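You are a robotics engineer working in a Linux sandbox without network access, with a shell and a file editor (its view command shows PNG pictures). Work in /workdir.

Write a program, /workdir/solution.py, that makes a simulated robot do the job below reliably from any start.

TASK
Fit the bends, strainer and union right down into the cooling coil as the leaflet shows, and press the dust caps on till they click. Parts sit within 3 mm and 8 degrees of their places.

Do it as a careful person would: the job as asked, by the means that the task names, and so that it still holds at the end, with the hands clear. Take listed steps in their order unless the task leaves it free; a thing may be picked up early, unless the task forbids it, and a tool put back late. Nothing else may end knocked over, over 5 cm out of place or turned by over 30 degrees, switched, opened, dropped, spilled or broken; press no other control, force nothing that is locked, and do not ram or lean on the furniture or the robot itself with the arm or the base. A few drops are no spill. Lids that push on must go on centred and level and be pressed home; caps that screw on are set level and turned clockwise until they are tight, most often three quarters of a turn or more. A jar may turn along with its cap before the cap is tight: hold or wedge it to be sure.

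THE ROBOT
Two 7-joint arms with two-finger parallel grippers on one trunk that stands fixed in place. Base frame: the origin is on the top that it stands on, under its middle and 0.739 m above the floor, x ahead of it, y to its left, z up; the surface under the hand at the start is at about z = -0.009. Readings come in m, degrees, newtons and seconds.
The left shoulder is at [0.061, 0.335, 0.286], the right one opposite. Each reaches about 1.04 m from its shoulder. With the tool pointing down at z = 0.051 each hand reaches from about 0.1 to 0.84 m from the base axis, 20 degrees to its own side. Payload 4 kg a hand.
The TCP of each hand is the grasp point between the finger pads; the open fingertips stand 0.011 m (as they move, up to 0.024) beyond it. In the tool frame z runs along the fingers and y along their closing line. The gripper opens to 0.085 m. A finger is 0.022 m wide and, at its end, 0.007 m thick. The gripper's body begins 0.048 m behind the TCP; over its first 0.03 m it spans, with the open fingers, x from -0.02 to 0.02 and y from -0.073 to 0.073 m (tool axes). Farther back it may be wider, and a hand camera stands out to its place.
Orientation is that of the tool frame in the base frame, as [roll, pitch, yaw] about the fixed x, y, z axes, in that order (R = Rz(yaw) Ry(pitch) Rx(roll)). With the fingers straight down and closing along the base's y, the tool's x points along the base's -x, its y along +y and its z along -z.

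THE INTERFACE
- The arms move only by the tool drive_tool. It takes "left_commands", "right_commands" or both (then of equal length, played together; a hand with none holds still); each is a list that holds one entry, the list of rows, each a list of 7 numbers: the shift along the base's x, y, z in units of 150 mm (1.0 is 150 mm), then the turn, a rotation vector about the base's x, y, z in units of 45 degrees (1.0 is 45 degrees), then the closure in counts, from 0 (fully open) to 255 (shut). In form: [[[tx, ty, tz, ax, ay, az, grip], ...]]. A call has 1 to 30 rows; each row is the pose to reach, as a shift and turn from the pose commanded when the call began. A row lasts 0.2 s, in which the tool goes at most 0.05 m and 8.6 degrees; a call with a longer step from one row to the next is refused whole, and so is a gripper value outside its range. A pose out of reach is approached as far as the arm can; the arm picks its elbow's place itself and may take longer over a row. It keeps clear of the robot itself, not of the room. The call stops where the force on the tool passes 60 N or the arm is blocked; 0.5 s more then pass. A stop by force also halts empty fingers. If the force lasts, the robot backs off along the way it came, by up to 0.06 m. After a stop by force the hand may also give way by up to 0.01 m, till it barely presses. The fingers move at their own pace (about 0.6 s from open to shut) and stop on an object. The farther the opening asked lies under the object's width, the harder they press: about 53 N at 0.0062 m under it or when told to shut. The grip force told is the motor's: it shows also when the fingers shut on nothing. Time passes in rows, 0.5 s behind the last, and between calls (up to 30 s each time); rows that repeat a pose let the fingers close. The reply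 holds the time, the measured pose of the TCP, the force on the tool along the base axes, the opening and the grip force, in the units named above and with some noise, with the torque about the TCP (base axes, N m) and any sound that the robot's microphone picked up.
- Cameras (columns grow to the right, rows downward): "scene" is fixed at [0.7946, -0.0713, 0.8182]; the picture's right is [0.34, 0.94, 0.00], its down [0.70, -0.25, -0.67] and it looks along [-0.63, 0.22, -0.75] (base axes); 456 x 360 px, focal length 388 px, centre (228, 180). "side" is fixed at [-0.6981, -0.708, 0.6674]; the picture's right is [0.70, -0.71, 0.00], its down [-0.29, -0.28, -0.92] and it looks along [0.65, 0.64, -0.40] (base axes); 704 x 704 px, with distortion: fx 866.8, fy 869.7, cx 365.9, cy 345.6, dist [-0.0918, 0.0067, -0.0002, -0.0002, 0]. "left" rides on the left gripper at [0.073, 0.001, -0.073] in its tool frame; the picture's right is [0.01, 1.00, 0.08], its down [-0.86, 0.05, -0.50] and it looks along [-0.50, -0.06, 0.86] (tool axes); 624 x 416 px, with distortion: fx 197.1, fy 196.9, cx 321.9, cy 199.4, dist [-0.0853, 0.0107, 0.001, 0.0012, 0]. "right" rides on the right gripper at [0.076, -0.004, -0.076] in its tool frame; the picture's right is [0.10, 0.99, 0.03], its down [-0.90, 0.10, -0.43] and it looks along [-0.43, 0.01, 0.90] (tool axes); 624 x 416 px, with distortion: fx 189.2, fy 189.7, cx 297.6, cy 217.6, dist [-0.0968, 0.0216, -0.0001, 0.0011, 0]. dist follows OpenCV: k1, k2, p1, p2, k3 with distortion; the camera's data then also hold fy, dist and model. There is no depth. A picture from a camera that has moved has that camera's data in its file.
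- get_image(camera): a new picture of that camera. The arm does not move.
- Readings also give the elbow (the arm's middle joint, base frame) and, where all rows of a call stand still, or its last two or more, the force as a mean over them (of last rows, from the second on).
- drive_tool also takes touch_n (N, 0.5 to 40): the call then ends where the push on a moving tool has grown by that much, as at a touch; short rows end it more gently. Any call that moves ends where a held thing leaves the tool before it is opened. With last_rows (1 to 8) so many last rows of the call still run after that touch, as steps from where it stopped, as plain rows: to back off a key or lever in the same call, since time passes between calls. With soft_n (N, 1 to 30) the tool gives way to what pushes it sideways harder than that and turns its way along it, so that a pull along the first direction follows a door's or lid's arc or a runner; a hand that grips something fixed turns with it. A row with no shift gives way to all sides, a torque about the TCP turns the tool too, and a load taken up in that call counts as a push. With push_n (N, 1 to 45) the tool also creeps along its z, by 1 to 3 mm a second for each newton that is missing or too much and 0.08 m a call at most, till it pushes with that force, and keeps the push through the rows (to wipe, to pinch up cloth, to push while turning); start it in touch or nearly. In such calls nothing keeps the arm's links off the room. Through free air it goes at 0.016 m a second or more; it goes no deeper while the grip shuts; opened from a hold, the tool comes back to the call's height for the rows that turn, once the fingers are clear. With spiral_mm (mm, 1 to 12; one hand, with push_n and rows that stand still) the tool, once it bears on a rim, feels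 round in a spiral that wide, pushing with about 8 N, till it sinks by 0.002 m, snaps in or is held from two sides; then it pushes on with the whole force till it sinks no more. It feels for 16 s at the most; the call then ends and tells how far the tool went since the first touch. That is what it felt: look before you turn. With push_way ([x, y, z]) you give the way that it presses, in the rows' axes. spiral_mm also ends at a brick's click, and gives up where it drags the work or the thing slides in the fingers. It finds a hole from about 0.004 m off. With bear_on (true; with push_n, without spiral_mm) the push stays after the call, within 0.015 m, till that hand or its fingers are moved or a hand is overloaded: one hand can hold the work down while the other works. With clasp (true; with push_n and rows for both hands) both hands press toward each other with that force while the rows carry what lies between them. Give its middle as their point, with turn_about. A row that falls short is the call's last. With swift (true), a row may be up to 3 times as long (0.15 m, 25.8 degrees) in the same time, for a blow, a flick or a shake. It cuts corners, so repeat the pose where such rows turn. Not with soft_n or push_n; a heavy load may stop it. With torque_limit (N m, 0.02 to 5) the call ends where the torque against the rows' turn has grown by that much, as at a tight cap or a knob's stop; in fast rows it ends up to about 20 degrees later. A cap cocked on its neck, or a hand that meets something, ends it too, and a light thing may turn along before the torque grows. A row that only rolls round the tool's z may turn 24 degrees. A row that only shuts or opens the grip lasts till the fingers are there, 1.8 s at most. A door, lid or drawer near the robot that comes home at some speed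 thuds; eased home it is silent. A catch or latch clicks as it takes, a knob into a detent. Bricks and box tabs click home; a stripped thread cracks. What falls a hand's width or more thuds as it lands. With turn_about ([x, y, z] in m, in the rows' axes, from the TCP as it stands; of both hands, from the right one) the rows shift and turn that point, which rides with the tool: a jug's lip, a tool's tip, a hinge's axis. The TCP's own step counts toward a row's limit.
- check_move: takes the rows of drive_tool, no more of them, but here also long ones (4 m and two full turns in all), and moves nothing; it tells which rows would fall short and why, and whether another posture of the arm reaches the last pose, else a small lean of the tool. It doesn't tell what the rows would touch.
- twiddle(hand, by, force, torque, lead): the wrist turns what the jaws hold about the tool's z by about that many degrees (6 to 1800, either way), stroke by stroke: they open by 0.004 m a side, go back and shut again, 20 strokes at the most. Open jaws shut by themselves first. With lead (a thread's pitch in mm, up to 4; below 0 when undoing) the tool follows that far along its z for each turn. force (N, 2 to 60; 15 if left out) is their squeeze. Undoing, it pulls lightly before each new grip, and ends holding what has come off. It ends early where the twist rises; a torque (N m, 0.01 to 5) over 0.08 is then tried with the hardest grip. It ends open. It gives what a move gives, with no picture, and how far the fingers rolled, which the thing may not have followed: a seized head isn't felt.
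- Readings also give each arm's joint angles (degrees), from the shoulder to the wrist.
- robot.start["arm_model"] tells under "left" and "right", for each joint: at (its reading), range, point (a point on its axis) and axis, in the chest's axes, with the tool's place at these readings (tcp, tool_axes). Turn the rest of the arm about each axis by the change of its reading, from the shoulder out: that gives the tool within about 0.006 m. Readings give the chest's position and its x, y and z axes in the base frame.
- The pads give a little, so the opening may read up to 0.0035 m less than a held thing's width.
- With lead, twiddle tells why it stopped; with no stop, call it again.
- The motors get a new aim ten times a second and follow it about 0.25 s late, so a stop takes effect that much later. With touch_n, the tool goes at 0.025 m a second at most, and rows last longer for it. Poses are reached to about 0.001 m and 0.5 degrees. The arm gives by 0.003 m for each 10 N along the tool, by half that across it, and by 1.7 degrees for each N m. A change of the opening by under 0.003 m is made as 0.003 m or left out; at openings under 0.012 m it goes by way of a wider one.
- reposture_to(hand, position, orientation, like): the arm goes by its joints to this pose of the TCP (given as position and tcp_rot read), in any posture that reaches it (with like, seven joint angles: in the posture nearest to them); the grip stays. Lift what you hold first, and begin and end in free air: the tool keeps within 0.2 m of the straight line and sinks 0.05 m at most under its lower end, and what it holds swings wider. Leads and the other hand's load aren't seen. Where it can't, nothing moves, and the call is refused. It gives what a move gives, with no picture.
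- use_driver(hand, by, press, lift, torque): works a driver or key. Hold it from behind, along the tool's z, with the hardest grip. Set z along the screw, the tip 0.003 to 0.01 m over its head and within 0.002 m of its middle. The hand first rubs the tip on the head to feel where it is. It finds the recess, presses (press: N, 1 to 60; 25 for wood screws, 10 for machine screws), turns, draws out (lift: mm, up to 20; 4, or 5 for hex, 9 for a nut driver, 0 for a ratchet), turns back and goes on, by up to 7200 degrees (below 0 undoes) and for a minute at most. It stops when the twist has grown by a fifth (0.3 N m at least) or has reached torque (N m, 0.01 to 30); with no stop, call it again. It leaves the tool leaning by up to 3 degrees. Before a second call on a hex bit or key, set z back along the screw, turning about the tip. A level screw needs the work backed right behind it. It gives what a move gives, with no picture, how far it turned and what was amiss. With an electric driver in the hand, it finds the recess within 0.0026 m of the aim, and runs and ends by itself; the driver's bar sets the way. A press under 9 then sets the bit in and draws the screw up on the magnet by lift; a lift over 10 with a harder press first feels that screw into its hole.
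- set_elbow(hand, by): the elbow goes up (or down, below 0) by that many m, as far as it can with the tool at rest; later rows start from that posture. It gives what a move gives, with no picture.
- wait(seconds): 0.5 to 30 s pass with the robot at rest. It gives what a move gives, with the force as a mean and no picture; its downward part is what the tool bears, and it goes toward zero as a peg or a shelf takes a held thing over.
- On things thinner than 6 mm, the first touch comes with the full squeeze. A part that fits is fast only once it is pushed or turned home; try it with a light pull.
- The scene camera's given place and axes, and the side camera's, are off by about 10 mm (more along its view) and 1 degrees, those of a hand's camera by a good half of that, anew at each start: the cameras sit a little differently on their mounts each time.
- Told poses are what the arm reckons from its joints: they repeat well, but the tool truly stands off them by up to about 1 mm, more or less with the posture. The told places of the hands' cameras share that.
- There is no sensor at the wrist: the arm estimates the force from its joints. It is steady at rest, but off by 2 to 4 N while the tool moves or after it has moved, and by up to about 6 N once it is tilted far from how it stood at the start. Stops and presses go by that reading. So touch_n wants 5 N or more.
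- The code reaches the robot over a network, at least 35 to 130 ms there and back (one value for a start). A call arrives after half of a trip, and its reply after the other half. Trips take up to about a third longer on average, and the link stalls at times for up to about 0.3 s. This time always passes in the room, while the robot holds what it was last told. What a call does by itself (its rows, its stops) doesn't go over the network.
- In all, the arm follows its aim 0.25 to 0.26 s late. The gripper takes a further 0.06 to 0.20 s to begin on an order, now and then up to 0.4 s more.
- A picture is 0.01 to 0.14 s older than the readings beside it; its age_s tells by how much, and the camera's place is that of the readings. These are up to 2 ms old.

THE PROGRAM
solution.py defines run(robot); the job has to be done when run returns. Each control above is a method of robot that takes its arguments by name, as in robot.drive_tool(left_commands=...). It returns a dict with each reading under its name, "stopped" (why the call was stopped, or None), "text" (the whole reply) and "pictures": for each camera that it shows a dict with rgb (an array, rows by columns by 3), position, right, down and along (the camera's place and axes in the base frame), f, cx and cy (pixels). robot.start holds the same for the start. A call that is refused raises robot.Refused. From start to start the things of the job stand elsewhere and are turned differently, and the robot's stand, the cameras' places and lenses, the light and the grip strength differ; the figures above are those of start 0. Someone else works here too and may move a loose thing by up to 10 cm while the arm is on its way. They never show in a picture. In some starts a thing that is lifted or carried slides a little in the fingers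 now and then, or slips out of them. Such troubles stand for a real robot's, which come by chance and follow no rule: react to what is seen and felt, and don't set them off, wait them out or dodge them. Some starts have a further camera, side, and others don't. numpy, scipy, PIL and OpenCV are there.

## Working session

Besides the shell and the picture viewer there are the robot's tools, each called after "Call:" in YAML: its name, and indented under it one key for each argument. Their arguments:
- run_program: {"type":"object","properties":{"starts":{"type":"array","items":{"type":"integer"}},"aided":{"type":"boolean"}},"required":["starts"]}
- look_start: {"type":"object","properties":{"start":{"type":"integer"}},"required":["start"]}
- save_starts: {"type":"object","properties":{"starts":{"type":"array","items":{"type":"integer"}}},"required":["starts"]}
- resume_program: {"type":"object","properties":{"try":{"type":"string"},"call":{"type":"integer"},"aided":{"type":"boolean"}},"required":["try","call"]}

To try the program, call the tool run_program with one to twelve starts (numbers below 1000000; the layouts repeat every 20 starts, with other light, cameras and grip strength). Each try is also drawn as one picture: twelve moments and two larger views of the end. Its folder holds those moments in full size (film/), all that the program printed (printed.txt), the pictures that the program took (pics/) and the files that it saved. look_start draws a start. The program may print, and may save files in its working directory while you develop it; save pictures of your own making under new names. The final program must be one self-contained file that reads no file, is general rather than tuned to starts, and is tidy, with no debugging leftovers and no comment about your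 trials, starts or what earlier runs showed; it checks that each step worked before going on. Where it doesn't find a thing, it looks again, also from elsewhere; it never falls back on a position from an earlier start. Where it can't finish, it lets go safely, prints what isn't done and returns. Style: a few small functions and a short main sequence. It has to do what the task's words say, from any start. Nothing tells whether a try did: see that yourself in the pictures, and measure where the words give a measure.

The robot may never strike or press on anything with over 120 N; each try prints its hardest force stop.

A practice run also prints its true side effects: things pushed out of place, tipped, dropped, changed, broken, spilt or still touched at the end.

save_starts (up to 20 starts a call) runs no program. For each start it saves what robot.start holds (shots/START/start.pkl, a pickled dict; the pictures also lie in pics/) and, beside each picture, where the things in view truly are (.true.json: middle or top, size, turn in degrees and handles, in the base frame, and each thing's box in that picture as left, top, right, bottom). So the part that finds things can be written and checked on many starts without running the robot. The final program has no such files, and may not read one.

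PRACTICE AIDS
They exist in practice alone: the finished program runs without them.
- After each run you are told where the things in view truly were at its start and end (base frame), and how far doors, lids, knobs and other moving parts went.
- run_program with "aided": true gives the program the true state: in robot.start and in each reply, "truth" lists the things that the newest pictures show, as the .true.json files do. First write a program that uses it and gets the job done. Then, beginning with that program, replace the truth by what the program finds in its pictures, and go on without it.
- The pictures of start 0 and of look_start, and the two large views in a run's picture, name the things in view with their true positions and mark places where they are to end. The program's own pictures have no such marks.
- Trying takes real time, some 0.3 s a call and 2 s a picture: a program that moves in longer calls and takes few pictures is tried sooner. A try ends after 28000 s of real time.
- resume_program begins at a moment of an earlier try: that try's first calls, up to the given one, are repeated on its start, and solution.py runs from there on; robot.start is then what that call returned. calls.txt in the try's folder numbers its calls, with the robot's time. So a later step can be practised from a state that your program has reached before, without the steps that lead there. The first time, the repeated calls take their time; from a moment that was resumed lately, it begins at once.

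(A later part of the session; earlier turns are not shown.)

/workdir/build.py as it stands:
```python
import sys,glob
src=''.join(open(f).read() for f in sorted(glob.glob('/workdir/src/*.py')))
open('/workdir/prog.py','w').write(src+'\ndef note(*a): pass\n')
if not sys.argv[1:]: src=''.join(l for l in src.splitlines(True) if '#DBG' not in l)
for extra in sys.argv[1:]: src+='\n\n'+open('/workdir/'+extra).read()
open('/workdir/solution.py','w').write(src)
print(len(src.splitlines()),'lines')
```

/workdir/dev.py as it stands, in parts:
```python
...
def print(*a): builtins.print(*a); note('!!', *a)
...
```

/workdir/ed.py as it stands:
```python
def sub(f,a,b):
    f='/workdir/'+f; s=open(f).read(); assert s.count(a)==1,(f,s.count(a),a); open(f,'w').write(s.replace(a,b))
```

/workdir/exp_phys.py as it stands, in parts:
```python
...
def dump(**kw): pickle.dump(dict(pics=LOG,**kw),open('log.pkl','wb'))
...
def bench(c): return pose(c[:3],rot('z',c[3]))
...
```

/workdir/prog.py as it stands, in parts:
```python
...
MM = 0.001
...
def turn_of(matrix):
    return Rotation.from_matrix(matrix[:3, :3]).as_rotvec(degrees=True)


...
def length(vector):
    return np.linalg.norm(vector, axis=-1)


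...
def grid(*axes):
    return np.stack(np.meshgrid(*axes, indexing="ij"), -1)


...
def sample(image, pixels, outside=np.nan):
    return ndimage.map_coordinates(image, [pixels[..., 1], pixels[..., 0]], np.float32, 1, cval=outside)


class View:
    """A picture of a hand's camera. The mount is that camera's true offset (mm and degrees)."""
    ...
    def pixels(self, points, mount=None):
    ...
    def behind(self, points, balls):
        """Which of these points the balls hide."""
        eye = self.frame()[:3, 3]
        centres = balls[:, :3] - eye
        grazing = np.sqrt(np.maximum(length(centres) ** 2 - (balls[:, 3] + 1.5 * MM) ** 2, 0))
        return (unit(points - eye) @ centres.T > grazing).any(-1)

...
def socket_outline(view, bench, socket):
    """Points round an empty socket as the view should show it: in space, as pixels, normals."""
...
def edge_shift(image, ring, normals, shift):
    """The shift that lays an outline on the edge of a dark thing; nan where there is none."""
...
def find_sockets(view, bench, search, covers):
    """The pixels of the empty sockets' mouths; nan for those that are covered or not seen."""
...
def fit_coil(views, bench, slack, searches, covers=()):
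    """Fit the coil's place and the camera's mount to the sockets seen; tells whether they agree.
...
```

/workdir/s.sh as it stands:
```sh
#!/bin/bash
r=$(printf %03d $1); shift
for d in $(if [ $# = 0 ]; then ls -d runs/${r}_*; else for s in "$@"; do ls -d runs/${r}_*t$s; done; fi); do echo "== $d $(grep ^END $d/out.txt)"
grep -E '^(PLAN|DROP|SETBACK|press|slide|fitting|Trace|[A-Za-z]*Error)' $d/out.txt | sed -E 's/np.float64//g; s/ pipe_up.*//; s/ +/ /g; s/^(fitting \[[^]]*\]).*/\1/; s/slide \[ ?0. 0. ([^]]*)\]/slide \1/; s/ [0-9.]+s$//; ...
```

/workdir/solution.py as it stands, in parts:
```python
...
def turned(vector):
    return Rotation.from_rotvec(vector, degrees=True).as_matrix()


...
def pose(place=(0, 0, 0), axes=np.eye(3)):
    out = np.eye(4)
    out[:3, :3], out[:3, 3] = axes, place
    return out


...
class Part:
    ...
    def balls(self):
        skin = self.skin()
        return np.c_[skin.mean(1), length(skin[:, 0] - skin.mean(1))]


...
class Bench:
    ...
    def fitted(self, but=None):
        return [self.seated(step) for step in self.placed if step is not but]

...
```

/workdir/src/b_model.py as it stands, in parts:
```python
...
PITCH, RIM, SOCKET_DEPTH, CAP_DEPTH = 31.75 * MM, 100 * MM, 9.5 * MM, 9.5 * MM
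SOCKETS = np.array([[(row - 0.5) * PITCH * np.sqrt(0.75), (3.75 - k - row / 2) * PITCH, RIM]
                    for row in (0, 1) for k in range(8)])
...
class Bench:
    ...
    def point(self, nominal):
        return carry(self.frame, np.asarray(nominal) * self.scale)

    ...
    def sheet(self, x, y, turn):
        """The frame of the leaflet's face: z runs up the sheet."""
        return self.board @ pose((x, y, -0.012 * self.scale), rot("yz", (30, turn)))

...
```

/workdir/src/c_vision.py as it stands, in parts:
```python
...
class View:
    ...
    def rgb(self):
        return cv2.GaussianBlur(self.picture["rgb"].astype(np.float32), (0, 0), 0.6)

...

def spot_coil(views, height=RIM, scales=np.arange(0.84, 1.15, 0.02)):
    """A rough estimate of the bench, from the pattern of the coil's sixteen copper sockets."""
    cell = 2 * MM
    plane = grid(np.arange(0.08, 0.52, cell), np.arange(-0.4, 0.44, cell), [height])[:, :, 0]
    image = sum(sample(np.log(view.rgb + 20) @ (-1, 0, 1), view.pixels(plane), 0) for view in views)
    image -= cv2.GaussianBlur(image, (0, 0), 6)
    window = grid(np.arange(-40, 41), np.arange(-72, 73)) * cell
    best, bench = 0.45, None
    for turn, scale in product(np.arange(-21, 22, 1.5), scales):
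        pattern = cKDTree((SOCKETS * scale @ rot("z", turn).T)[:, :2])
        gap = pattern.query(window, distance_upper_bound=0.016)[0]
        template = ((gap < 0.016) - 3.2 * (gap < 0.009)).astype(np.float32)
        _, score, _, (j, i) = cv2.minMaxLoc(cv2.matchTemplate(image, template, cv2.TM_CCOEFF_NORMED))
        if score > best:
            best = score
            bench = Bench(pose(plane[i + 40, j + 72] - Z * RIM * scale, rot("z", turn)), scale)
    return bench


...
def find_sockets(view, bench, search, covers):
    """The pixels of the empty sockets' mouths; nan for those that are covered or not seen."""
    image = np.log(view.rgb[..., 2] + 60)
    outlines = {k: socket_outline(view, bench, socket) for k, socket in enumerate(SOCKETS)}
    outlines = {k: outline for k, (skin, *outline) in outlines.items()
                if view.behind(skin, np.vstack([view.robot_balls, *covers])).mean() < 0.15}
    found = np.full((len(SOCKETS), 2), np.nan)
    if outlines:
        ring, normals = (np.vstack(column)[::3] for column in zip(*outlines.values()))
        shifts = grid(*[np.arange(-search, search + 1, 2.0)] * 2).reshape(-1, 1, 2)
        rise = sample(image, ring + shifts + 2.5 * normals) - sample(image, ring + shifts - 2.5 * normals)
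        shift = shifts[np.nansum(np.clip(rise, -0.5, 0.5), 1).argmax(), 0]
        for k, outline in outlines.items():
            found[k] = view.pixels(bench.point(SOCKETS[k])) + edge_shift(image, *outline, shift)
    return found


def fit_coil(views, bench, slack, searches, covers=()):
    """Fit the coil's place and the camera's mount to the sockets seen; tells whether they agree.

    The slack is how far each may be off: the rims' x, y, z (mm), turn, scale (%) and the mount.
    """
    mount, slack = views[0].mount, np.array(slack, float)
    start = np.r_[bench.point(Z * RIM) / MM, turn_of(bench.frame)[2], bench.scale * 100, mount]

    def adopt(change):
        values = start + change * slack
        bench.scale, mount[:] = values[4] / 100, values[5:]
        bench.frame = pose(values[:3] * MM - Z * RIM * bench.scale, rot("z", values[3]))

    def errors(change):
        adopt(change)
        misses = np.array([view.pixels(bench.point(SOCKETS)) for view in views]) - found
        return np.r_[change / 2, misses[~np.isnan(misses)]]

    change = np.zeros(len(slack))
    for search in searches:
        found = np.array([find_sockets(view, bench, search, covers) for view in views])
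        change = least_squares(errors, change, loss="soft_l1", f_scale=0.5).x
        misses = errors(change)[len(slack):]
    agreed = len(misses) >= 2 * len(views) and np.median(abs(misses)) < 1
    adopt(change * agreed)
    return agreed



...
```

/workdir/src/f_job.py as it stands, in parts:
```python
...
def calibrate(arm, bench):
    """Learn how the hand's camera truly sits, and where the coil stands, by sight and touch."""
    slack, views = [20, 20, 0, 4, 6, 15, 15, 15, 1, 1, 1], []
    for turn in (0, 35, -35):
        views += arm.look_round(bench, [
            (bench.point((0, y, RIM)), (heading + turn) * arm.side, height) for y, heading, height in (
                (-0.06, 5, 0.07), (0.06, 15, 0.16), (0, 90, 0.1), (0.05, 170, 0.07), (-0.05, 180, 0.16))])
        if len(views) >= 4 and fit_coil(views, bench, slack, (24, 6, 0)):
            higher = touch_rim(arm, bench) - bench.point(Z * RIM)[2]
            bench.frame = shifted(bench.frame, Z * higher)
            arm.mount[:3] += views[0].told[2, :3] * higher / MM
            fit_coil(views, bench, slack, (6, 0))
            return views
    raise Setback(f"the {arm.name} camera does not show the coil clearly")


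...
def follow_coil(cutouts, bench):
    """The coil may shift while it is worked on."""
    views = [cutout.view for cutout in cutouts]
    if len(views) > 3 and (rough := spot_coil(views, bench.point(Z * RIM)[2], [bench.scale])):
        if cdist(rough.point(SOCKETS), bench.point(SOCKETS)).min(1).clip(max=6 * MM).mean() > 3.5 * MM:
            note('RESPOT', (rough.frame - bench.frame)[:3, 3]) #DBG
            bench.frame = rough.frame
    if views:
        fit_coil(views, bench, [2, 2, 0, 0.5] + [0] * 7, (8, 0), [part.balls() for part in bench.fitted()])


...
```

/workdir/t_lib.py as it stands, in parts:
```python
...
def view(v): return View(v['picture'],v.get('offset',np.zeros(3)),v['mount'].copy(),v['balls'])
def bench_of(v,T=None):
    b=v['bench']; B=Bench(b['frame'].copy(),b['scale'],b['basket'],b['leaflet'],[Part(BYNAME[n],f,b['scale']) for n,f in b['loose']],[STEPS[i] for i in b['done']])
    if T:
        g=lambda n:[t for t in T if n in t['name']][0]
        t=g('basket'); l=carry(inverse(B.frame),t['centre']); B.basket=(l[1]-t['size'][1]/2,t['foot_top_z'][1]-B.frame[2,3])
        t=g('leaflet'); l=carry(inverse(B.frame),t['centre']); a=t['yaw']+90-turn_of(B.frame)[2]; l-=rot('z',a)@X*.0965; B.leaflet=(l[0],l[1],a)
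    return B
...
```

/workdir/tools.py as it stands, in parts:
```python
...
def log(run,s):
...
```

```bash
cd /workdir && cat src/e_arm.py
```

```text
# ---------------------------------------------------------------- the arms

class Arm:
    """One arm. Its offset makes the poses that it tells agree with those of the other arm."""

    def __init__(self, robot, name):
        self.robot, self.name, self.side = robot, name, 1 if name == "left" else -1
        self.other, self.load, self.parked, self.failed = None, None, False, []
        self.opening, self.offset, self.mount = WIDE_OPEN, np.zeros(3), np.zeros(6)
        self.rest = pose((0.36, 0.5 * self.side, 0.45), rot("z", -60 * self.side) @ DOWN)
        self.read(robot.start)
        self.aim, camera = self.tool, robot.start["pictures"][name]
        self.camera = carry(inverse(self.tool), camera["position"] - 0.012 * np.array(camera["along"]))

    def read(self, reply):
        own = {key[len(self.name) + 1:]: np.array(reply[key]) for key in reply if key.startswith(self.name)}
        self.tool = pose(own["position"] + self.offset, rot("xyz", own["tcp_rot"]))
        self.force, self.width, self.joints = own["ft_force"], float(own["width"]), own["joint angles"]
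        self.stopped, self.text = reply.get("stopped"), reply.get("text", "")

    def command(self, control, **arguments):
        try:
            self.read(control(**arguments))
        except self.robot.Refused as refusal:
            raise Setback(f"the {self.name} arm cannot go there ({refusal})") from None

    def heard_click(self):
        return any(row.startswith("heard") and ("snap" in row or "click" in row)
                   for row in self.text.splitlines())

    def hand(self, width):
        return np.vstack([hand_balls(width), np.r_[self.camera, 0.017]])

    def parked_balls(self):
        shoulder, elbow, wrist, tool = skeleton(self.side, posture(self.side, self.rest))
        return np.vstack([rod(shoulder, elbow, 0.06), rod(elbow, wrist, 0.055),
                          rod(wrist, tool[:3, 3], 0.08)])

    def look(self):
        picture = self.robot.get_image(camera=self.name)["pictures"][self.name]
        fingers = hand_balls(self.width)
        fingers = balls_at(self.tool, fingers[fingers[:, 2] > -0.09])
        return View(picture, self.offset, self.mount, np.vstack([fingers, STAND, self.other.parked_balls()]))

    def drive(self, path, **options):
        """Run through these poses; stops early where the robot does."""
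        count = round(255 * (1 - self.opening / WIDE_OPEN))
        for first in range(0, len(path), 30):
            poses = path[first:first + 30]
            rows = [[*((at[:3, 3] - self.aim[:3, 3]) / 0.15).tolist(),
                     *(turn_of(at @ inverse(self.aim)) / 45).tolist(), count] for at in poses]
            self.command(self.robot.drive_tool, **{f"{self.name}_commands": [rows]}, **options)
            way, self.aim = unit(poses[-1][:3, 3] - self.aim[:3, 3]), poses[-1]
            if "on the row's line" in self.text:
                self.aim = shifted(self.aim, way * (way @ (self.tool - self.aim)[:3, 3]))
            elif self.stopped or "short by" in self.text:
                self.aim = self.tool
            if self.load and (self.width < 5 * MM or "left the tool" in str(self.stopped)):
                self.load = None
                raise Setback("the part slipped out of the fingers")
            if self.stopped:
                break

    def move(self, *goals, step=0.04):
        """Go straight from pose to pose through free air."""
        path = [at for a, b in zip([self.aim, *goals], goals) for at in line(a, b, step)]
        self.drive(path + path[-1:])
        if self.stopped or length((self.tool - goals[-1])[:3, 3]) > 0.012:
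            self.aim = self.tool
            raise Setback(f"the {self.name} arm did not get through ({self.stopped})")

    def feel(self, goal, newtons, step):
        """Go toward a pose till the tool meets something; tells how far it is still off."""
        for _ in range(2):
            self.drive(line(self.aim, goal, step) + [goal], touch_n=newtons)
            if not self.stopped or self.heard_click():
                break
        return length((self.tool - goal)[:3, 3])

    def settle(self):
        """Work off what the arm misses its aim by in free air."""
        goal = self.aim
        for gain in (0.8, 0.6):
            miss = inverse(goal) @ self.tool
            if length(miss[:3, 3]) > 0.8 * MM or length(turn_of(miss)) > 0.8:
                self.aim = goal @ pose(miss[:3, 3] * gain, turned(turn_of(miss) * gain))
                self.move(goal)

    def set_fingers(self, opening):
        if opening != self.opening:
            self.opening = min(opening, WIDE_OPEN)
            self.drive([self.aim] * 4)

    def swing(self, goal):
        """Go by the joints, through free air, into the elbow-up posture at this pose."""
        self.command(self.robot.reposture_to, hand=self.name, position=(goal[:3, 3] - self.offset).tolist(),
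                     orientation=Rotation.from_matrix(goal[:3, :3]).as_euler("xyz", degrees=True).tolist(),
                     like=posture(self.side, goal).tolist())
        self.aim = self.tool if self.stopped else goal
        if self.stopped:
            raise Setback(f"the {self.name} arm did not get through ({self.stopped})")

    def park(self):
        if not self.parked:
            if self.tool[2, 3] < 0.24:
                self.drive(line(self.aim, shifted(self.aim, Z * (0.27 - self.tool[2, 3]))))
            self.swing(self.rest)
            self.parked = True

    def travel(self, bench, goal):
        """Go to a pose round all obstacles, with the other arm out of the way."""
        trip = self.tool, goal, self.width, self.load
        across = Room(self, bench).route(*trip) or Room(self, bench, leeway=3).route(*trip)
        if not across:
            raise Setback(f"no free way for the {self.name} arm")
        self.other.park()
        self.parked = False
        if self.load:
            self.move(*across, goal)
            return
        if across[0][2, 3] > self.tool[2, 3] + 2 * MM:
            self.move(across[0])
        self.swing(across[-1])
        if length(goal[:3, 3] - self.aim[:3, 3]) > 0.1 * MM:
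            self.move(goal)

    def look_at(self, bench, target, heading, height, slant=0.42):
        """A view of a point from about this heading and height; None where the arm has none."""
        room = Room(self, bench)
        for higher, turn in product(height + np.array([0, 0.035, 0.07, 0.12]), (0, 20, -20)):
            axes = rot("z", heading + turn) @ DOWN
            tool = pose(target + axes[:, 0] * (slant * (higher + 0.075) - 0.08) + Z * higher, axes)
            if room.arm_gaps(tool, self.width).min() > 0.02 and room.route(self.tool, tool, self.width):
                with suppress(Setback):
                    self.travel(bench, tool)
                    return self.look()
        return None

    def look_round(self, bench, looks):
        """Views for these (target, heading, height), taken in the order of the wrist's roll."""
        def roll(look):
            x, y, _ = look[0] - SHOULDER * (1, self.side, 1)
            return self.side * wrap(np.degrees(np.arctan2(y, x)) - look[1] - 180)

        self.set_fingers(WIDE_OPEN)
        looks = sorted(looks, key=roll, reverse=bool(self.joints[6] > 0))
        return [view for look in looks if (view := self.look_at(bench, *look))]
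```

```bash
cd /workdir && rm calset.pkl && cat > t_calset.py <<'E'
import glob,pickle,os
os.makedirs('calset',exist_ok=True)
for d in sorted(glob.glob('runs/0[12]*_start*/log.pkl')):
    s=int(d.split('start')[1].split('/')[0])
    if os.path.exists(f'calset/{s}.pkl'): continue
    try:
        f=open(d,'rb'); D=pickle.load(f)
        if 'views' in D: continue
        V=[]
        for _ in range(30):
            try: V.append(pickle.load(f))
            except Exception: break
    except Exception as e: print(d,e); continue
    C=[v for v in V if 'calibrate' in v['who'] or 'find_bench' in v['who']]
    R=[v for v in V if 'calibrate' not in v['who'] and 'find_bench' not in v['who']]
    if not C or len({v['hand'] for v in R})<2: continue
    res={v['hand']:(v['mount'],v['offset'],v['bench']) for v in R[::-1]}
    pickle.dump((d,C,res),open(f'calset/{s}.pkl','wb'))
E
python3 t_calset.py; df -h /workdir | tail -1; cat > t203.py <<'E'
from t_lib import *
prog.note=lambda *a:None
d,C,res=pickle.load(open('calset/203.pkl','rb'))
L=[v for v in C if v['hand']=='left']; b=bench_of(L[0]); m=np.zeros(6)
W=[View(v['picture'],np.zeros(3),m,v['balls']) for v in L]
ims=[]
for w in W:
    px=w.pixels(b.point(SOCKETS))
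    for s in (24,12):
        f=find_sockets(w,b,s,()); print(s,np.isfinite(f[:,0]).sum(),np.nanmedian(f-px,0),'pitch px',length(np.diff(px[:8],axis=0)).round())
    im=w.picture['rgb'].copy()
    for q in px: cv2.circle(im,tuple(np.rint(q).astype(int)),2,(0,255,0),-1)
    ims.append(im)
sheet(ims,3,'v/a.png')
E
python3 t203.py
```

```text
/dev/vda        252G   19G   63G  24% /
24 14 [23.4094  2.2861] pitch px [20. 21. 22. 22. 23. 23. 23.]
12 16 [1.5929 4.3301] pitch px [20. 21. 22. 22. 23. 23. 23.]
24 8 [-24.4752 -16.2437] pitch px [34. 35. 36. 37. 36. 34. 31.]
12 7 [0.7483 7.4288] pitch px [34. 35. 36. 37. 36. 34. 31.]
24 14 [ -1.9252 -20.7369] pitch px [19. 22. 25. 28. 31. 34. 37.]
12 10 [1.7516 2.5805] pitch px [19. 22. 25. 28. 31. 34. 37.]
24 9 [-5.5784  4.1775] pitch px [26. 29. 33. 35. 37. 39. 39.]
12 9 [-5.5784  4.1775] pitch px [26. 29. 33. 35. 37. 39. 39.]
24 16 [2.968  4.2565] pitch px [23. 23. 24. 24. 24. 24. 23.]
12 16 [2.968  4.2565] pitch px [23. 23. 24. 24. 24. 24. 23.]
```

```bash
cd /workdir && cat > t_cal3.py <<'E'
from t_lib import *
import os
prog.note=lambda *a:None
def make(ac,af):
    def find_sockets(view, bench, search, covers):
        logs=np.log(view.rgb+60); coarse=np.float32(logs@(-ac,0,1)); image=np.float32(logs@(-af,0,1))
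        outlines = {k: socket_outline(view, bench, socket) for k, socket in enumerate(SOCKETS)}
        outlines = {k: outline for k, (skin, *outline) in outlines.items()
                    if view.behind(skin, np.vstack([view.robot_balls, *covers])).mean() < 0.15}
        found = np.full((len(SOCKETS), 2), np.nan)
        if outlines:
            ring, normals = (np.vstack(column)[::3] for column in zip(*outlines.values()))
            shifts = grid(*[np.arange(-search, search + 1, 2.0)] * 2).reshape(-1, 1, 2)
            rise = sample(coarse, ring + shifts + 2.5 * normals) - sample(coarse, ring + shifts - 2.5 * normals)
            sc=np.nansum(np.clip(rise, -0.5, 0.5), 1)
            shift = shifts[sc.argmax(), 0]
            if search==24: MARG.append(sc[length(shifts[:,0]-shift)>10].max()/sc.max())
            for k, outline in outlines.items():
                found[k] = view.pixels(bench.point(SOCKETS[k])) + edge_shift(image, *outline, shift)
        return found
    return find_sockets
for ac,af in eval(sys.argv[1]):
    prog.find_sockets=make(ac,af); R=[]; MARG=[]
    for f in sorted(os.listdir('calset')):
        d,C,res=pickle.load(open('calset/'+f,'rb')); out=[]
        for hand in ('right','left'):
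            L=[v for v in C if v['hand']==hand and 'calibrate' in v['who']]; b=bench_of([v for v in C if v['hand']=='left'][0]); m=np.zeros(6)
            W=[View(v['picture'],np.zeros(3),m,v['balls']) for v in L]
            ok=prog.fit_coil(W,b,[20,20,0,4,6,15,15,15,1,1,1],(24,6,0))
            F=np.array([prog.find_sockets(w,b,0,())-w.pixels(b.point(SOCKETS)) for w in W])
            out.append((ok,np.isfinite(F[...,0]).sum(),np.nanmedian(abs(F)),b.point(Z*RIM)/MM,b.scale,turn_of(b.frame)[2],m))
        r,l=out; row=[*(r[3]-l[3])[:2],(r[4]-l[4])*100,r[5]-l[5],r[1],l[1],r[2],l[2]]; R.append(row)
        if length(row[:2])>1.5 or f.startswith('203') or not (r[0] and l[0]): print('  ',f,np.round(row,2),l[6].round(1))
    R=np.array(R); print(ac,af,'med|.|',np.median(abs(R),0).round(2),'rms',np.sqrt((R[:,:4].clip(-3,3)**2).mean(0)).round(2),'min n',R[:,4:6].min(),'max res',R[:,6:].max().round(2),'marg',np.percentile(MARG,[50,90,99,100]).round(2),flush=True)
E
(python3 t_cal3.py "[(0,0),(1,0),(.7,.3)]" > /tmp/a.txt &  python3 t_cal3.py "[(.7,.5),(.85,.7),(1,1)]" > /tmp/b.txt; wait); cat /tmp/a.txt /tmp/b.txt
```

```text
   102.pkl [ -1.65 -11.71 -16.32   0.78  59.    80.     0.65   0.28] [ 2.2 -3.7 -9.6  0.1 -0.3  0.7]
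   106.pkl [  1.46  10.97   7.31 -15.62  52.    80.     1.     0.27] [ 1.7  0.  -3.   0.   0.   0.8]
   203.pkl [ 0.38 14.74 -3.5  10.8  80.   51.    0.2   0.8 ] [26.9 25.1 -4.2  3.6 -8.7 10.8]
   205.pkl [-0.31  1.7  -0.06 -0.03 80.   80.    0.23  0.3 ] [ 0.2 -0.6  5.7 -0.1 -0.6  0.5]
   215.pkl [-0.92  1.57 -0.14 -0.23 80.   80.    0.24  0.26] [-2.8  5.5 -8.2 -0.2  0.3  0. ]
   24.pkl [  6.    -6.   -19.95   0.73  34.    80.     0.68   0.26] [ 4.2 -2.8 -4.8 -0.3 -0.2 -0.2]
   33.pkl [ 1.   -0.09 -0.27 -0.54 33.   79.    2.83  0.25] [-1.1  0.5  7.8  0.   0.1 -0.1]
   5.pkl [-1.16  1.25  0.23 -0.07 80.   80.    0.24  0.23] [-0.8 -1.  10.8 -0.6 -0.5  0.9]
0 0 med|.| [ 0.38  0.44  0.21  0.31 80.   80.    0.23  0.26] rms [0.78 1.15 0.98 0.78] min n 33.0 max res 2.83 marg [0.67 0.92 0.99 1.  ]
   106.pkl [  3.32   8.17  -7.7  -21.88  38.    80.     0.76   0.28] [ 1.6 -0.1 -3.1  0.   0.1  0.8]
   19.pkl [ 5.6  -8.07 -3.08 -4.47 41.   80.    0.79  0.26] [-1.8 -0.9  4.3  0.1 -0.4  0.2]
   203.pkl [  0.22  17.14 -21.98   6.48  80.    58.     0.19   0.66] [ 34.6 -35.8 -55.5  -6.6  -6.1   6.5]
   205.pkl [-0.33  1.71 -0.02 -0.08 80.   80.    0.25  0.33] [ 0.1 -0.7  5.7 -0.1 -0.6  0.5]
   215.pkl [-0.91  1.52 -0.23 -0.29 80.   80.    0.26  0.29] [-3.   5.6 -8.3 -0.1  0.3 -0. ]
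   33.pkl [  4.07 -13.24  -6.24   6.55  51.    79.     0.75   0.28] [-1.2  0.4  7.9  0.   0.1 -0.1]
   38.pkl [ 0.42 12.47 15.44 -1.48 80.   56.    0.18  0.87] [-10.    2.3  18.6   1.1   3.7  -0.7]
   5.pkl [-1.13  1.27  0.29 -0.15 80.   80.    0.24  0.22] [-0.8 -0.9 10.9 -0.6 -0.5  0.9]
1 0 med|.| [ 0.35  0.47  0.23  0.33 80.   80.    0.23  0.26] rms [0.95 1.24 1.19 1.04] min n 38.0 max res 0.87 marg [0.61 0.92 0.99 1.  ]
   115.pkl [-0.85  1.87 28.19 -0.77 57.   80.    0.64  0.17] [-2.1  0.9 -1.1  0.3  0.1 -0.1]
   203.pkl [  0.58  14.69 -11.62   7.1   79.    48.     0.12   0.72] [ 44.4 -32.4 -15.3  -7.2 -10.2   6.9]
   205.pkl [-0.26  1.6  -0.1   0.03 80.   80.    0.16  0.21] [ 0.3 -0.4  5.6 -0.1 -0.7  0.4]
   215.pkl [-0.9   1.48 -0.3   0.16 80.   80.    0.14  0.19] [-2.8  5.4 -8.4 -0.2  0.2 -0. ]
   33.pkl [  4.15 -13.24  -6.32   6.36  51.    79.     0.65   0.2 ] [-1.   0.3  7.8 -0.1  0.  -0.3]
   38.pkl [-0.47 12.98 15.58 -3.03 80.   58.    0.11  0.54] [-9.9  8.3 20.7  2.9  3.9 -2. ]
   5.pkl [-1.16  1.22  0.26  0.13 80.   80.    0.14  0.18] [-0.7 -0.8 10.8 -0.6 -0.5  0.8]
0.7 0.3 med|.| [ 0.37  0.43  0.23  0.23 80.   80.    0.15  0.18] rms [0.7  1.07 1.08 0.87] min n 48.0 max res 0.72 marg [0.63 0.92 0.99 1.  ]
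   106.pkl [  1.51  12.74   9.31 -17.27  53.    80.     0.8    0.11] [ 1.9  0.3 -3.3  0.1 -0.   0.6]
   115.pkl [-0.69  1.87 28.38 -0.53 57.   80.    0.68  0.14] [-1.9  1.1 -1.   0.4  0.  -0.2]
   203.pkl [  0.33  15.09 -13.56   6.    72.    48.     0.09   0.7 ] [ 44.6 -29.2 -20.2  -6.2 -10.1   6. ]
   205.pkl [-0.29  1.55  0.04  0.12 80.   80.    0.11  0.16] [ 0.3 -0.   5.7 -0.  -0.6  0.2]
   215.pkl [-0.91  1.46 -0.18  0.3  80.   80.    0.1   0.16] [-2.7  5.2 -8.3 -0.3  0.2 -0.1]
   33.pkl [  4.22 -13.21  -6.25   6.36  51.    79.     0.66   0.13] [-1.1  1.1  7.9  0.1  0.1 -0.5]
   38.pkl [ 2.13 10.9  15.07  4.01 80.   33.    0.12  0.47] [ 18.1 -14.5  28.8  -4.4  -4.    3.1]
   5.pkl [-1.14  1.24  0.2   0.17 80.   80.    0.11  0.15] [-0.7 -0.9 10.8 -0.6 -0.5  0.8]
0.7 0.5 med|.| [ 0.34  0.46  0.18  0.18 80.   80.    0.11  0.13] rms [0.8  1.16 1.17 0.97] min n 33.0 max res 0.8 marg [0.63 0.92 0.99 1.  ]
   115.pkl [-0.69  1.82 28.44 -0.5  57.   80.    0.7   0.12] [-1.9  1.1 -0.9  0.4  0.  -0.3]
   203.pkl [ -0.44  17.11 -23.61   4.18  55.    57.     0.1    0.51] [ 30.2 -25.9 -62.4  -4.2  -5.4   4. ]
   205.pkl [-0.33  1.48  0.06  0.22 80.   80.    0.11  0.09] [ 0.4  0.   5.7 -0.  -0.7  0.2]
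   215.pkl [-0.9   1.47 -0.05  0.2  79.   77.    0.09  0.12] [-2.5  6.2 -8.4 -0.1  0.2 -0.4]
   33.pkl [  4.37 -13.21  -5.92   6.52  50.    79.     0.62   0.12] [-1.1  1.1  7.9  0.1  0.1 -0.5]
   5.pkl [-1.14  1.23  0.27  0.37 80.   73.    0.09  0.15] [-0.8 -1.2 11.  -0.7 -0.5  0.8]
0.85 0.7 med|.| [ 0.33  0.42  0.17  0.19 80.   80.    0.11  0.12] rms [0.69 0.95 0.96 0.71] min n 50.0 max res 0.73 marg [0.62 0.92 0.99 1.  ]
   102.pkl [-0.02 -6.62 -1.56  4.58 34.   70.    0.76  0.11] [ 3.1 -2.7 -9.2  0.2 -0.5  0.1]
   106.pkl [  3.03   8.45  -7.31 -22.69  34.    73.     0.79   0.15] [ 1.6  0.4 -2.8  0.1  0.1  0.4]
   19.pkl [ 6.12 -8.6  -4.71 -5.1  34.   78.    0.65  0.15] [-1.9  0.2  4.7  0.3 -0.4 -0.4]
   203.pkl [ -0.96  17.54 -26.29   2.81  21.    46.     0.14   0.44] [ 26.9 -19.8 -68.5  -2.6  -4.8   2.5]
   205.pkl [-0.34  1.48  0.14  0.06 80.   78.    0.13  0.1 ] [ 0.3  0.6  5.9  0.1 -0.6 -0. ]
   215.pkl [-0.86  1.38  0.12  0.47 53.   50.    0.14  0.14] [-2.9  5.2 -7.7 -0.3  0.3 -0.3]
   33.pkl [  4.57 -13.3   -5.87   7.55  49.    77.     0.76   0.12] [-1.3  1.4  8.2  0.2  0.2 -0.7]
   38.pkl [-0.23 -0.52  0.37  0.59 60.   32.    0.14  1.82] [0. 0. 0. 0. 0. 0.]
   5.pkl [-1.09  1.26  0.43  0.6  78.   56.    0.11  0.25] [-0.8 -2.3 11.4 -0.9 -0.5  1. ]
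1 1 med|.| [ 0.32  0.45  0.15  0.18 77.   72.    0.14  0.14] rms [0.96 1.22 0.99 1.07] min n 21.0 max res 1.82 marg [0.61 0.92 0.99 1.  ]
```

```bash
cd /workdir && cp -r src src_old5 && python3 - <<'E'
from ed import sub
f='src/c_vision.py'
sub(f,'''def spot_coil(views, height=RIM, scales=np.arange(0.84, 1.15, 0.02)):''','''def spot_coil(views, height=RIM, scales=np.arange(0.78, 1.21, 0.02)):''')
sub(f,'''    image = np.log(view.rgb[..., 2] + 60)
''','''    image = np.log(view.rgb + 60) @ np.float32((-0.4, 0, 1))
''')
sub(f,'''def fit_coil(views, bench, slack, searches, covers=()):
    """Fit the coil's place and the camera's mount to the sockets seen; tells whether they agree.

    The slack is how far each may be off: the rims' x, y, z (mm), turn, scale (%) and the mount.
    """
    mount, slack = views[0].mount, np.array(slack, float)
''','''def fit_coil(views, bench, slack, guesses=None):
    """Fit the coil's place and the camera's mount to the sockets seen; tells whether they agree.

    The slack is how far each may be off: the rims' x, y, z (mm), turn, scale (%) and the mount.
    The guesses are where the coil seems to stand in each view.
    """
    mount, slack = views[0].mount, np.array(slack, float)
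    covers, same = [part.balls() for part in bench.fitted()], [bench] * len(views)
''')
sub(f,'''    for search in searches:
        found = np.array([find_sockets(view, bench, search, covers) for view in views])
''','''    for search, places in ((8, guesses or same), (4, same), (0, same)):
        found = np.array([find_sockets(*sight, search, covers) for sight in zip(views, places)])
''')
sub(f,'''np.median(abs(misses)) < 1
''','''np.median(abs(misses)) < 0.6 and abs(change).max() < 3.5
''')
f='src/f_job.py'
sub(f,'''        if len(views) >= 4 and fit_coil(views, bench, slack, (24, 6, 0)):
''','''        guesses = [spot_coil([view], bench.point(Z * RIM)[2]) or bench for view in views]
        if len(views) >= 4 and fit_coil(views, bench, slack, guesses):
''')
sub(f,'''fit_coil(views, bench, slack, (6, 0))''','''fit_coil(views, bench, slack)''')
sub(f,'''[2, 2, 0, 0.5] + [0] * 7, (8, 0), [part.balls() for part in bench.fitted()])''','''[2, 2, 0, 0.5] + [0] * 7)''')
E
cp solution.py /tmp/sol_prev.py; python3 build.py dev.py; cat > t_cal4.py <<'E'
from t_lib import *
import os
prog.note=lambda *a:None
rng=np.random.default_rng(int(sys.argv[2])); k=float(sys.argv[1]); R=[]
for f in sorted(os.listdir('calset')):
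    d,C,res=pickle.load(open('calset/'+f,'rb')); out=[]; t=time.time()
    for hand in ('right','left'):
        E=pose(rng.normal(0,1,3)*(4,4,7)*MM*k,turned(rng.normal(0,.5*k,3))); m=np.zeros(6)
        def vw(v):
            w=View(v['picture'],np.zeros(3),m,v['balls']); w.told=w.told@E; return w
        W=[vw(v) for v in C if v['hand']==hand and 'calibrate' in v['who']]
        b=bench_of([v for v in C if v['hand']=='left'][0]) if hand=='left' else spot_coil([vw(C[0])])
        G=[spot_coil([w],b.point(Z*RIM)[2]) for w in W]
        ok=prog.fit_coil(W,b,[20,20,0,4,6,15,15,15,1,1,1],[g or b for g in G])
        F=np.array([prog.find_sockets(w,b,0,())-w.pixels(b.point(SOCKETS)) for w in W])
        out.append((ok,np.isfinite(F[...,0]).sum(),np.nanmedian(abs(F)),b.point(Z*RIM)/MM,b.scale,turn_of(b.frame)[2],m,sum(g is None for g in G)))
    r,l=out; row=[*(r[3]-l[3])[:2],(r[4]-l[4])*100,r[5]-l[5],r[1],l[1],r[2],l[2]]; R.append(row)
    if length(row[:2])>1.5 or f.startswith('203') or not (r[0] and l[0]) or r[7] or l[7] or min(r[1],l[1])<70: print('  ',f,r[0],l[0],r[7],l[7],np.round(row,2),l[6].round(1),'%.0fs'%(time.time()-t),flush=True)
R=np.array(R); print('med|.|',np.median(abs(R),0).round(2),'rms',np.sqrt((R[:,:4].clip(-3,3)**2).mean(0)).round(2),'min n',R[:,4:6].min(),'max res',R[:,6:].max().round(2),flush=True)
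E
export OMP_NUM_THREADS=1 OPENCV_FOR_THREADS_NUM=1; (timeout 570 python3 t_cal4.py 0 0 > /tmp/a.txt &  timeout 570 python3 t_cal4.py 1 1 > /tmp/b.txt; wait); cat /tmp/a.txt; echo; cat /tmp/b.txt
```

```text
1596 lines
   203.pkl True True 0 0 [ 0.13 -1.03 -0.04 -0.27 77.   80.    0.12  0.18] [ -0.4  -5.2 -11.8  -0.    0.    0.3] 17s
   205.pkl True True 0 0 [-0.28  1.58  0.01  0.1  80.   80.    0.13  0.18] [ 0.3 -0.3  5.6 -0.1 -0.6  0.3] 17s
   215.pkl True True 0 0 [-0.96  1.44 -0.27  0.21 80.   80.    0.13  0.17] [-2.8  5.2 -8.4 -0.3  0.2 -0. ] 19s

   203.pkl True True 0 0 [ 0.13 -1.03 -0.03 -0.23 77.   80.    0.12  0.17] [ 0.8 -4.8 -7.1  0.2  0.7  0.1] 17s
   205.pkl True True 0 0 [-0.29  1.56 -0.03  0.11 80.   80.    0.13  0.18] [-1.3 -1.2 15.5 -0.5 -0.3  0.9] 18s
   215.pkl True True 0 0 [-0.95  1.44 -0.27  0.19 80.   80.    0.12  0.18] [-1.7  3.3 -2.1 -0.5  0.1  0.3] 19s
```

```bash
cd /workdir && export OMP_NUM_THREADS=1 OPENCV_FOR_THREADS_NUM=1; (nohup python3 t_cal4.py 1.3 2 > /tmp/b.txt 2>&1 &) ; ./s.sh 21 201 217 | cut -c1-400; grep -nE 'absent|SETBACK|FOUND' runs/021_start201/out.txt | cut -c1-420 | head -20; grep -nE 'SETBACK|FOUND|red cap' runs/021_start217/out.txt | cut -c1-420 | head -20
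```

```text
== runs/021_start201 END real 1578 s, cpu 129 s, 260 MB

  front bend 2 right staging cost 11.7 lean 0 0 [0.160 0.228 0.000] tilt 90 w 0.041 c 8.0 0;
  front bend 2 right staging cost 11.8 lean 0 0 [0.160 0.228 0.000] tilt 90 w 0.041 c 8.0 0;
  front bend 2 right staging cost 19.1 lean 45 45 [ 0.389 -0.397 0.000] tilt 90 w 0.041 c 9.0 0;
  front bend 2 right staging cost 19.1 lean 45 45 [ 0.390 -0.396 0.000] tilt 90 w 0.041 c 9.0 0;
  front bend 3 right staging cost 19.6 lean 15 15 [0.373 0.331 0.000] tilt 90 w 0.037 c 13.0 0;
  front bend 3 left staging cost 19.5 lean 15 15 [0.373 0.330 0.000] tilt 90 w 0.037 c 13.0 0;
  front bend 3 left final cost 22.3 lean 60 30 [ 0.390 -0.014 0.012] tilt 90 w 0.041 c 9.0 0;SETBACK the bend has been moved;
  front bend 3 right staging cost 12.9 lean 0 0 [0.392 0.001 0.012] tilt 90 w 0.041 c 8.0 0;
  front bend 3 right final cost 22.1 lean 45 45 [ 0.392 -0.396 0.000] tilt 90 w 0.041 c 9.0 0;
  front bend 3 right final cost 22.1 lean 45 45 [ 0.392 -0.395 0.000] tilt 90 w 0.041 c 9.0 0;press 0.0 0.0 False 3.3;press top False -0.4;fitting [-0.9 0.8 0. ];slide -0.5;press top True -1.5;fitting [ 0.5 -0.1 0. ];slide -1.7;press top True -1.1;
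== runs/021_start217 END real 1235 s, cpu 111 s, 259 MB

  front bend 3 right final cost 13.9 lean 15 15 [0.155 0.367 0.015 ] tilt 0 w 0.041 c 6.0 0;SETBACK no red cap can be gripped;
  red cap right final cost 12.0 lean 30 30 [ 0.106 -0.035 0.004 ] tilt 0 w 0.015 c 3.0 0;fitting [-0.7 0.3 0. ];
  red cap left final cost 12.4 lean 30 30 [ 0.107 -0.035 0.004 ] tilt 0 w 0.015 c 3.0 0;slide 0.;press top True -1.1;fitting [0.3 1.1 0. ];slide -4.1;press top True -1.1;
63:FOUND 11 of 11 in 22 bend [161 229   1] t90 0.67; union [ 313 -343   19] t0 0.65; bend [373 331   1] t90 0.68; blue cap [ 198 -245   14] t0 0.85; red cap [ 232 -213   14] t0 0.76; bend [234 191  25] t0 0.47; bend [281 190  25] t0 0.49; bend [282 260  25] t0 0.45; bend [327 190  25] t0 0.51; bend [329 260  25] t0 0.46; strainer [ 302 -213   34] t0 0.54
109:absent? bend 0.8 509
129:absent? bend 0.87 713
134:absent? bend 0.85 508
153:absent? bend 0.89 718
159:absent? bend 0.86 508
179:absent? bend 0.85 714
185:absent? bend 0.81 509
204:absent? bend 0.86 919
210:absent? bend 0.85 508
230:absent? bend 0.9 875
249:absent? bend 0.91 912
283:absent? bend 0.91 932
316:absent? bend 0.86 542
336:absent? bend 0.88 816
365:absent? bend 0.9 726
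391:SETBACK the bend has been moved pipe_up.bring
405:absent? bend 0.89 1909
406:absent? bend 0.92 2066
407:absent? bend 0.91 1818
63:FOUND 11 of 11 in 22 bend [155 367  15] t0 0.51; red cap [107 -36   4] t90 0.72; bend [159 204  26] t0 0.57; blue cap [ 175 -153   15] t0 0.77; union [ 264 -140   31] t0 0.60; bend [256 286  26] t0 0.42; bend [264 354  26] t0 0.41; bend [302 280  26] t0 0.50; bend [310 349  26] t0 0.38; bend [355 344  26] t0 0.32; strainer [ 237 -113   35] t0 0.59
77:examine red cap 4 [ 0.6  0.6 -0.1] 0 0.71
328:SETBACK no red cap can be gripped pipe_up.bring.plan_step.plan_step
329:!! red cap: no red cap can be gripped; looking again
377:FOUND 2 of 2 in 18 red cap [107 -35   4] t0 0.72; blue cap [ 174 -151   15] t180 0.80
394:examine red cap 4 [-0.1 -1.   0. ] 0 0.75
407:PLAN red cap right final cost 12.0 lean 30 30 [ 0.1066 -0.0357  0.004 ] tilt 0 w 0.0151 c 3.0 0 3.0s
442:examine red cap 5 [ 0.5  0.3 -0. ] 0 0.75
443:PLAN red cap left final cost 12.4 lean 30 30 [ 0.1071 -0.0354  0.004 ] tilt 0 w 0.0151 c 3.0 0 3.6s
449:absent? red cap 0.8 275
471:absent? red cap 0.11 135
582:absent? red cap -0.1 219
```

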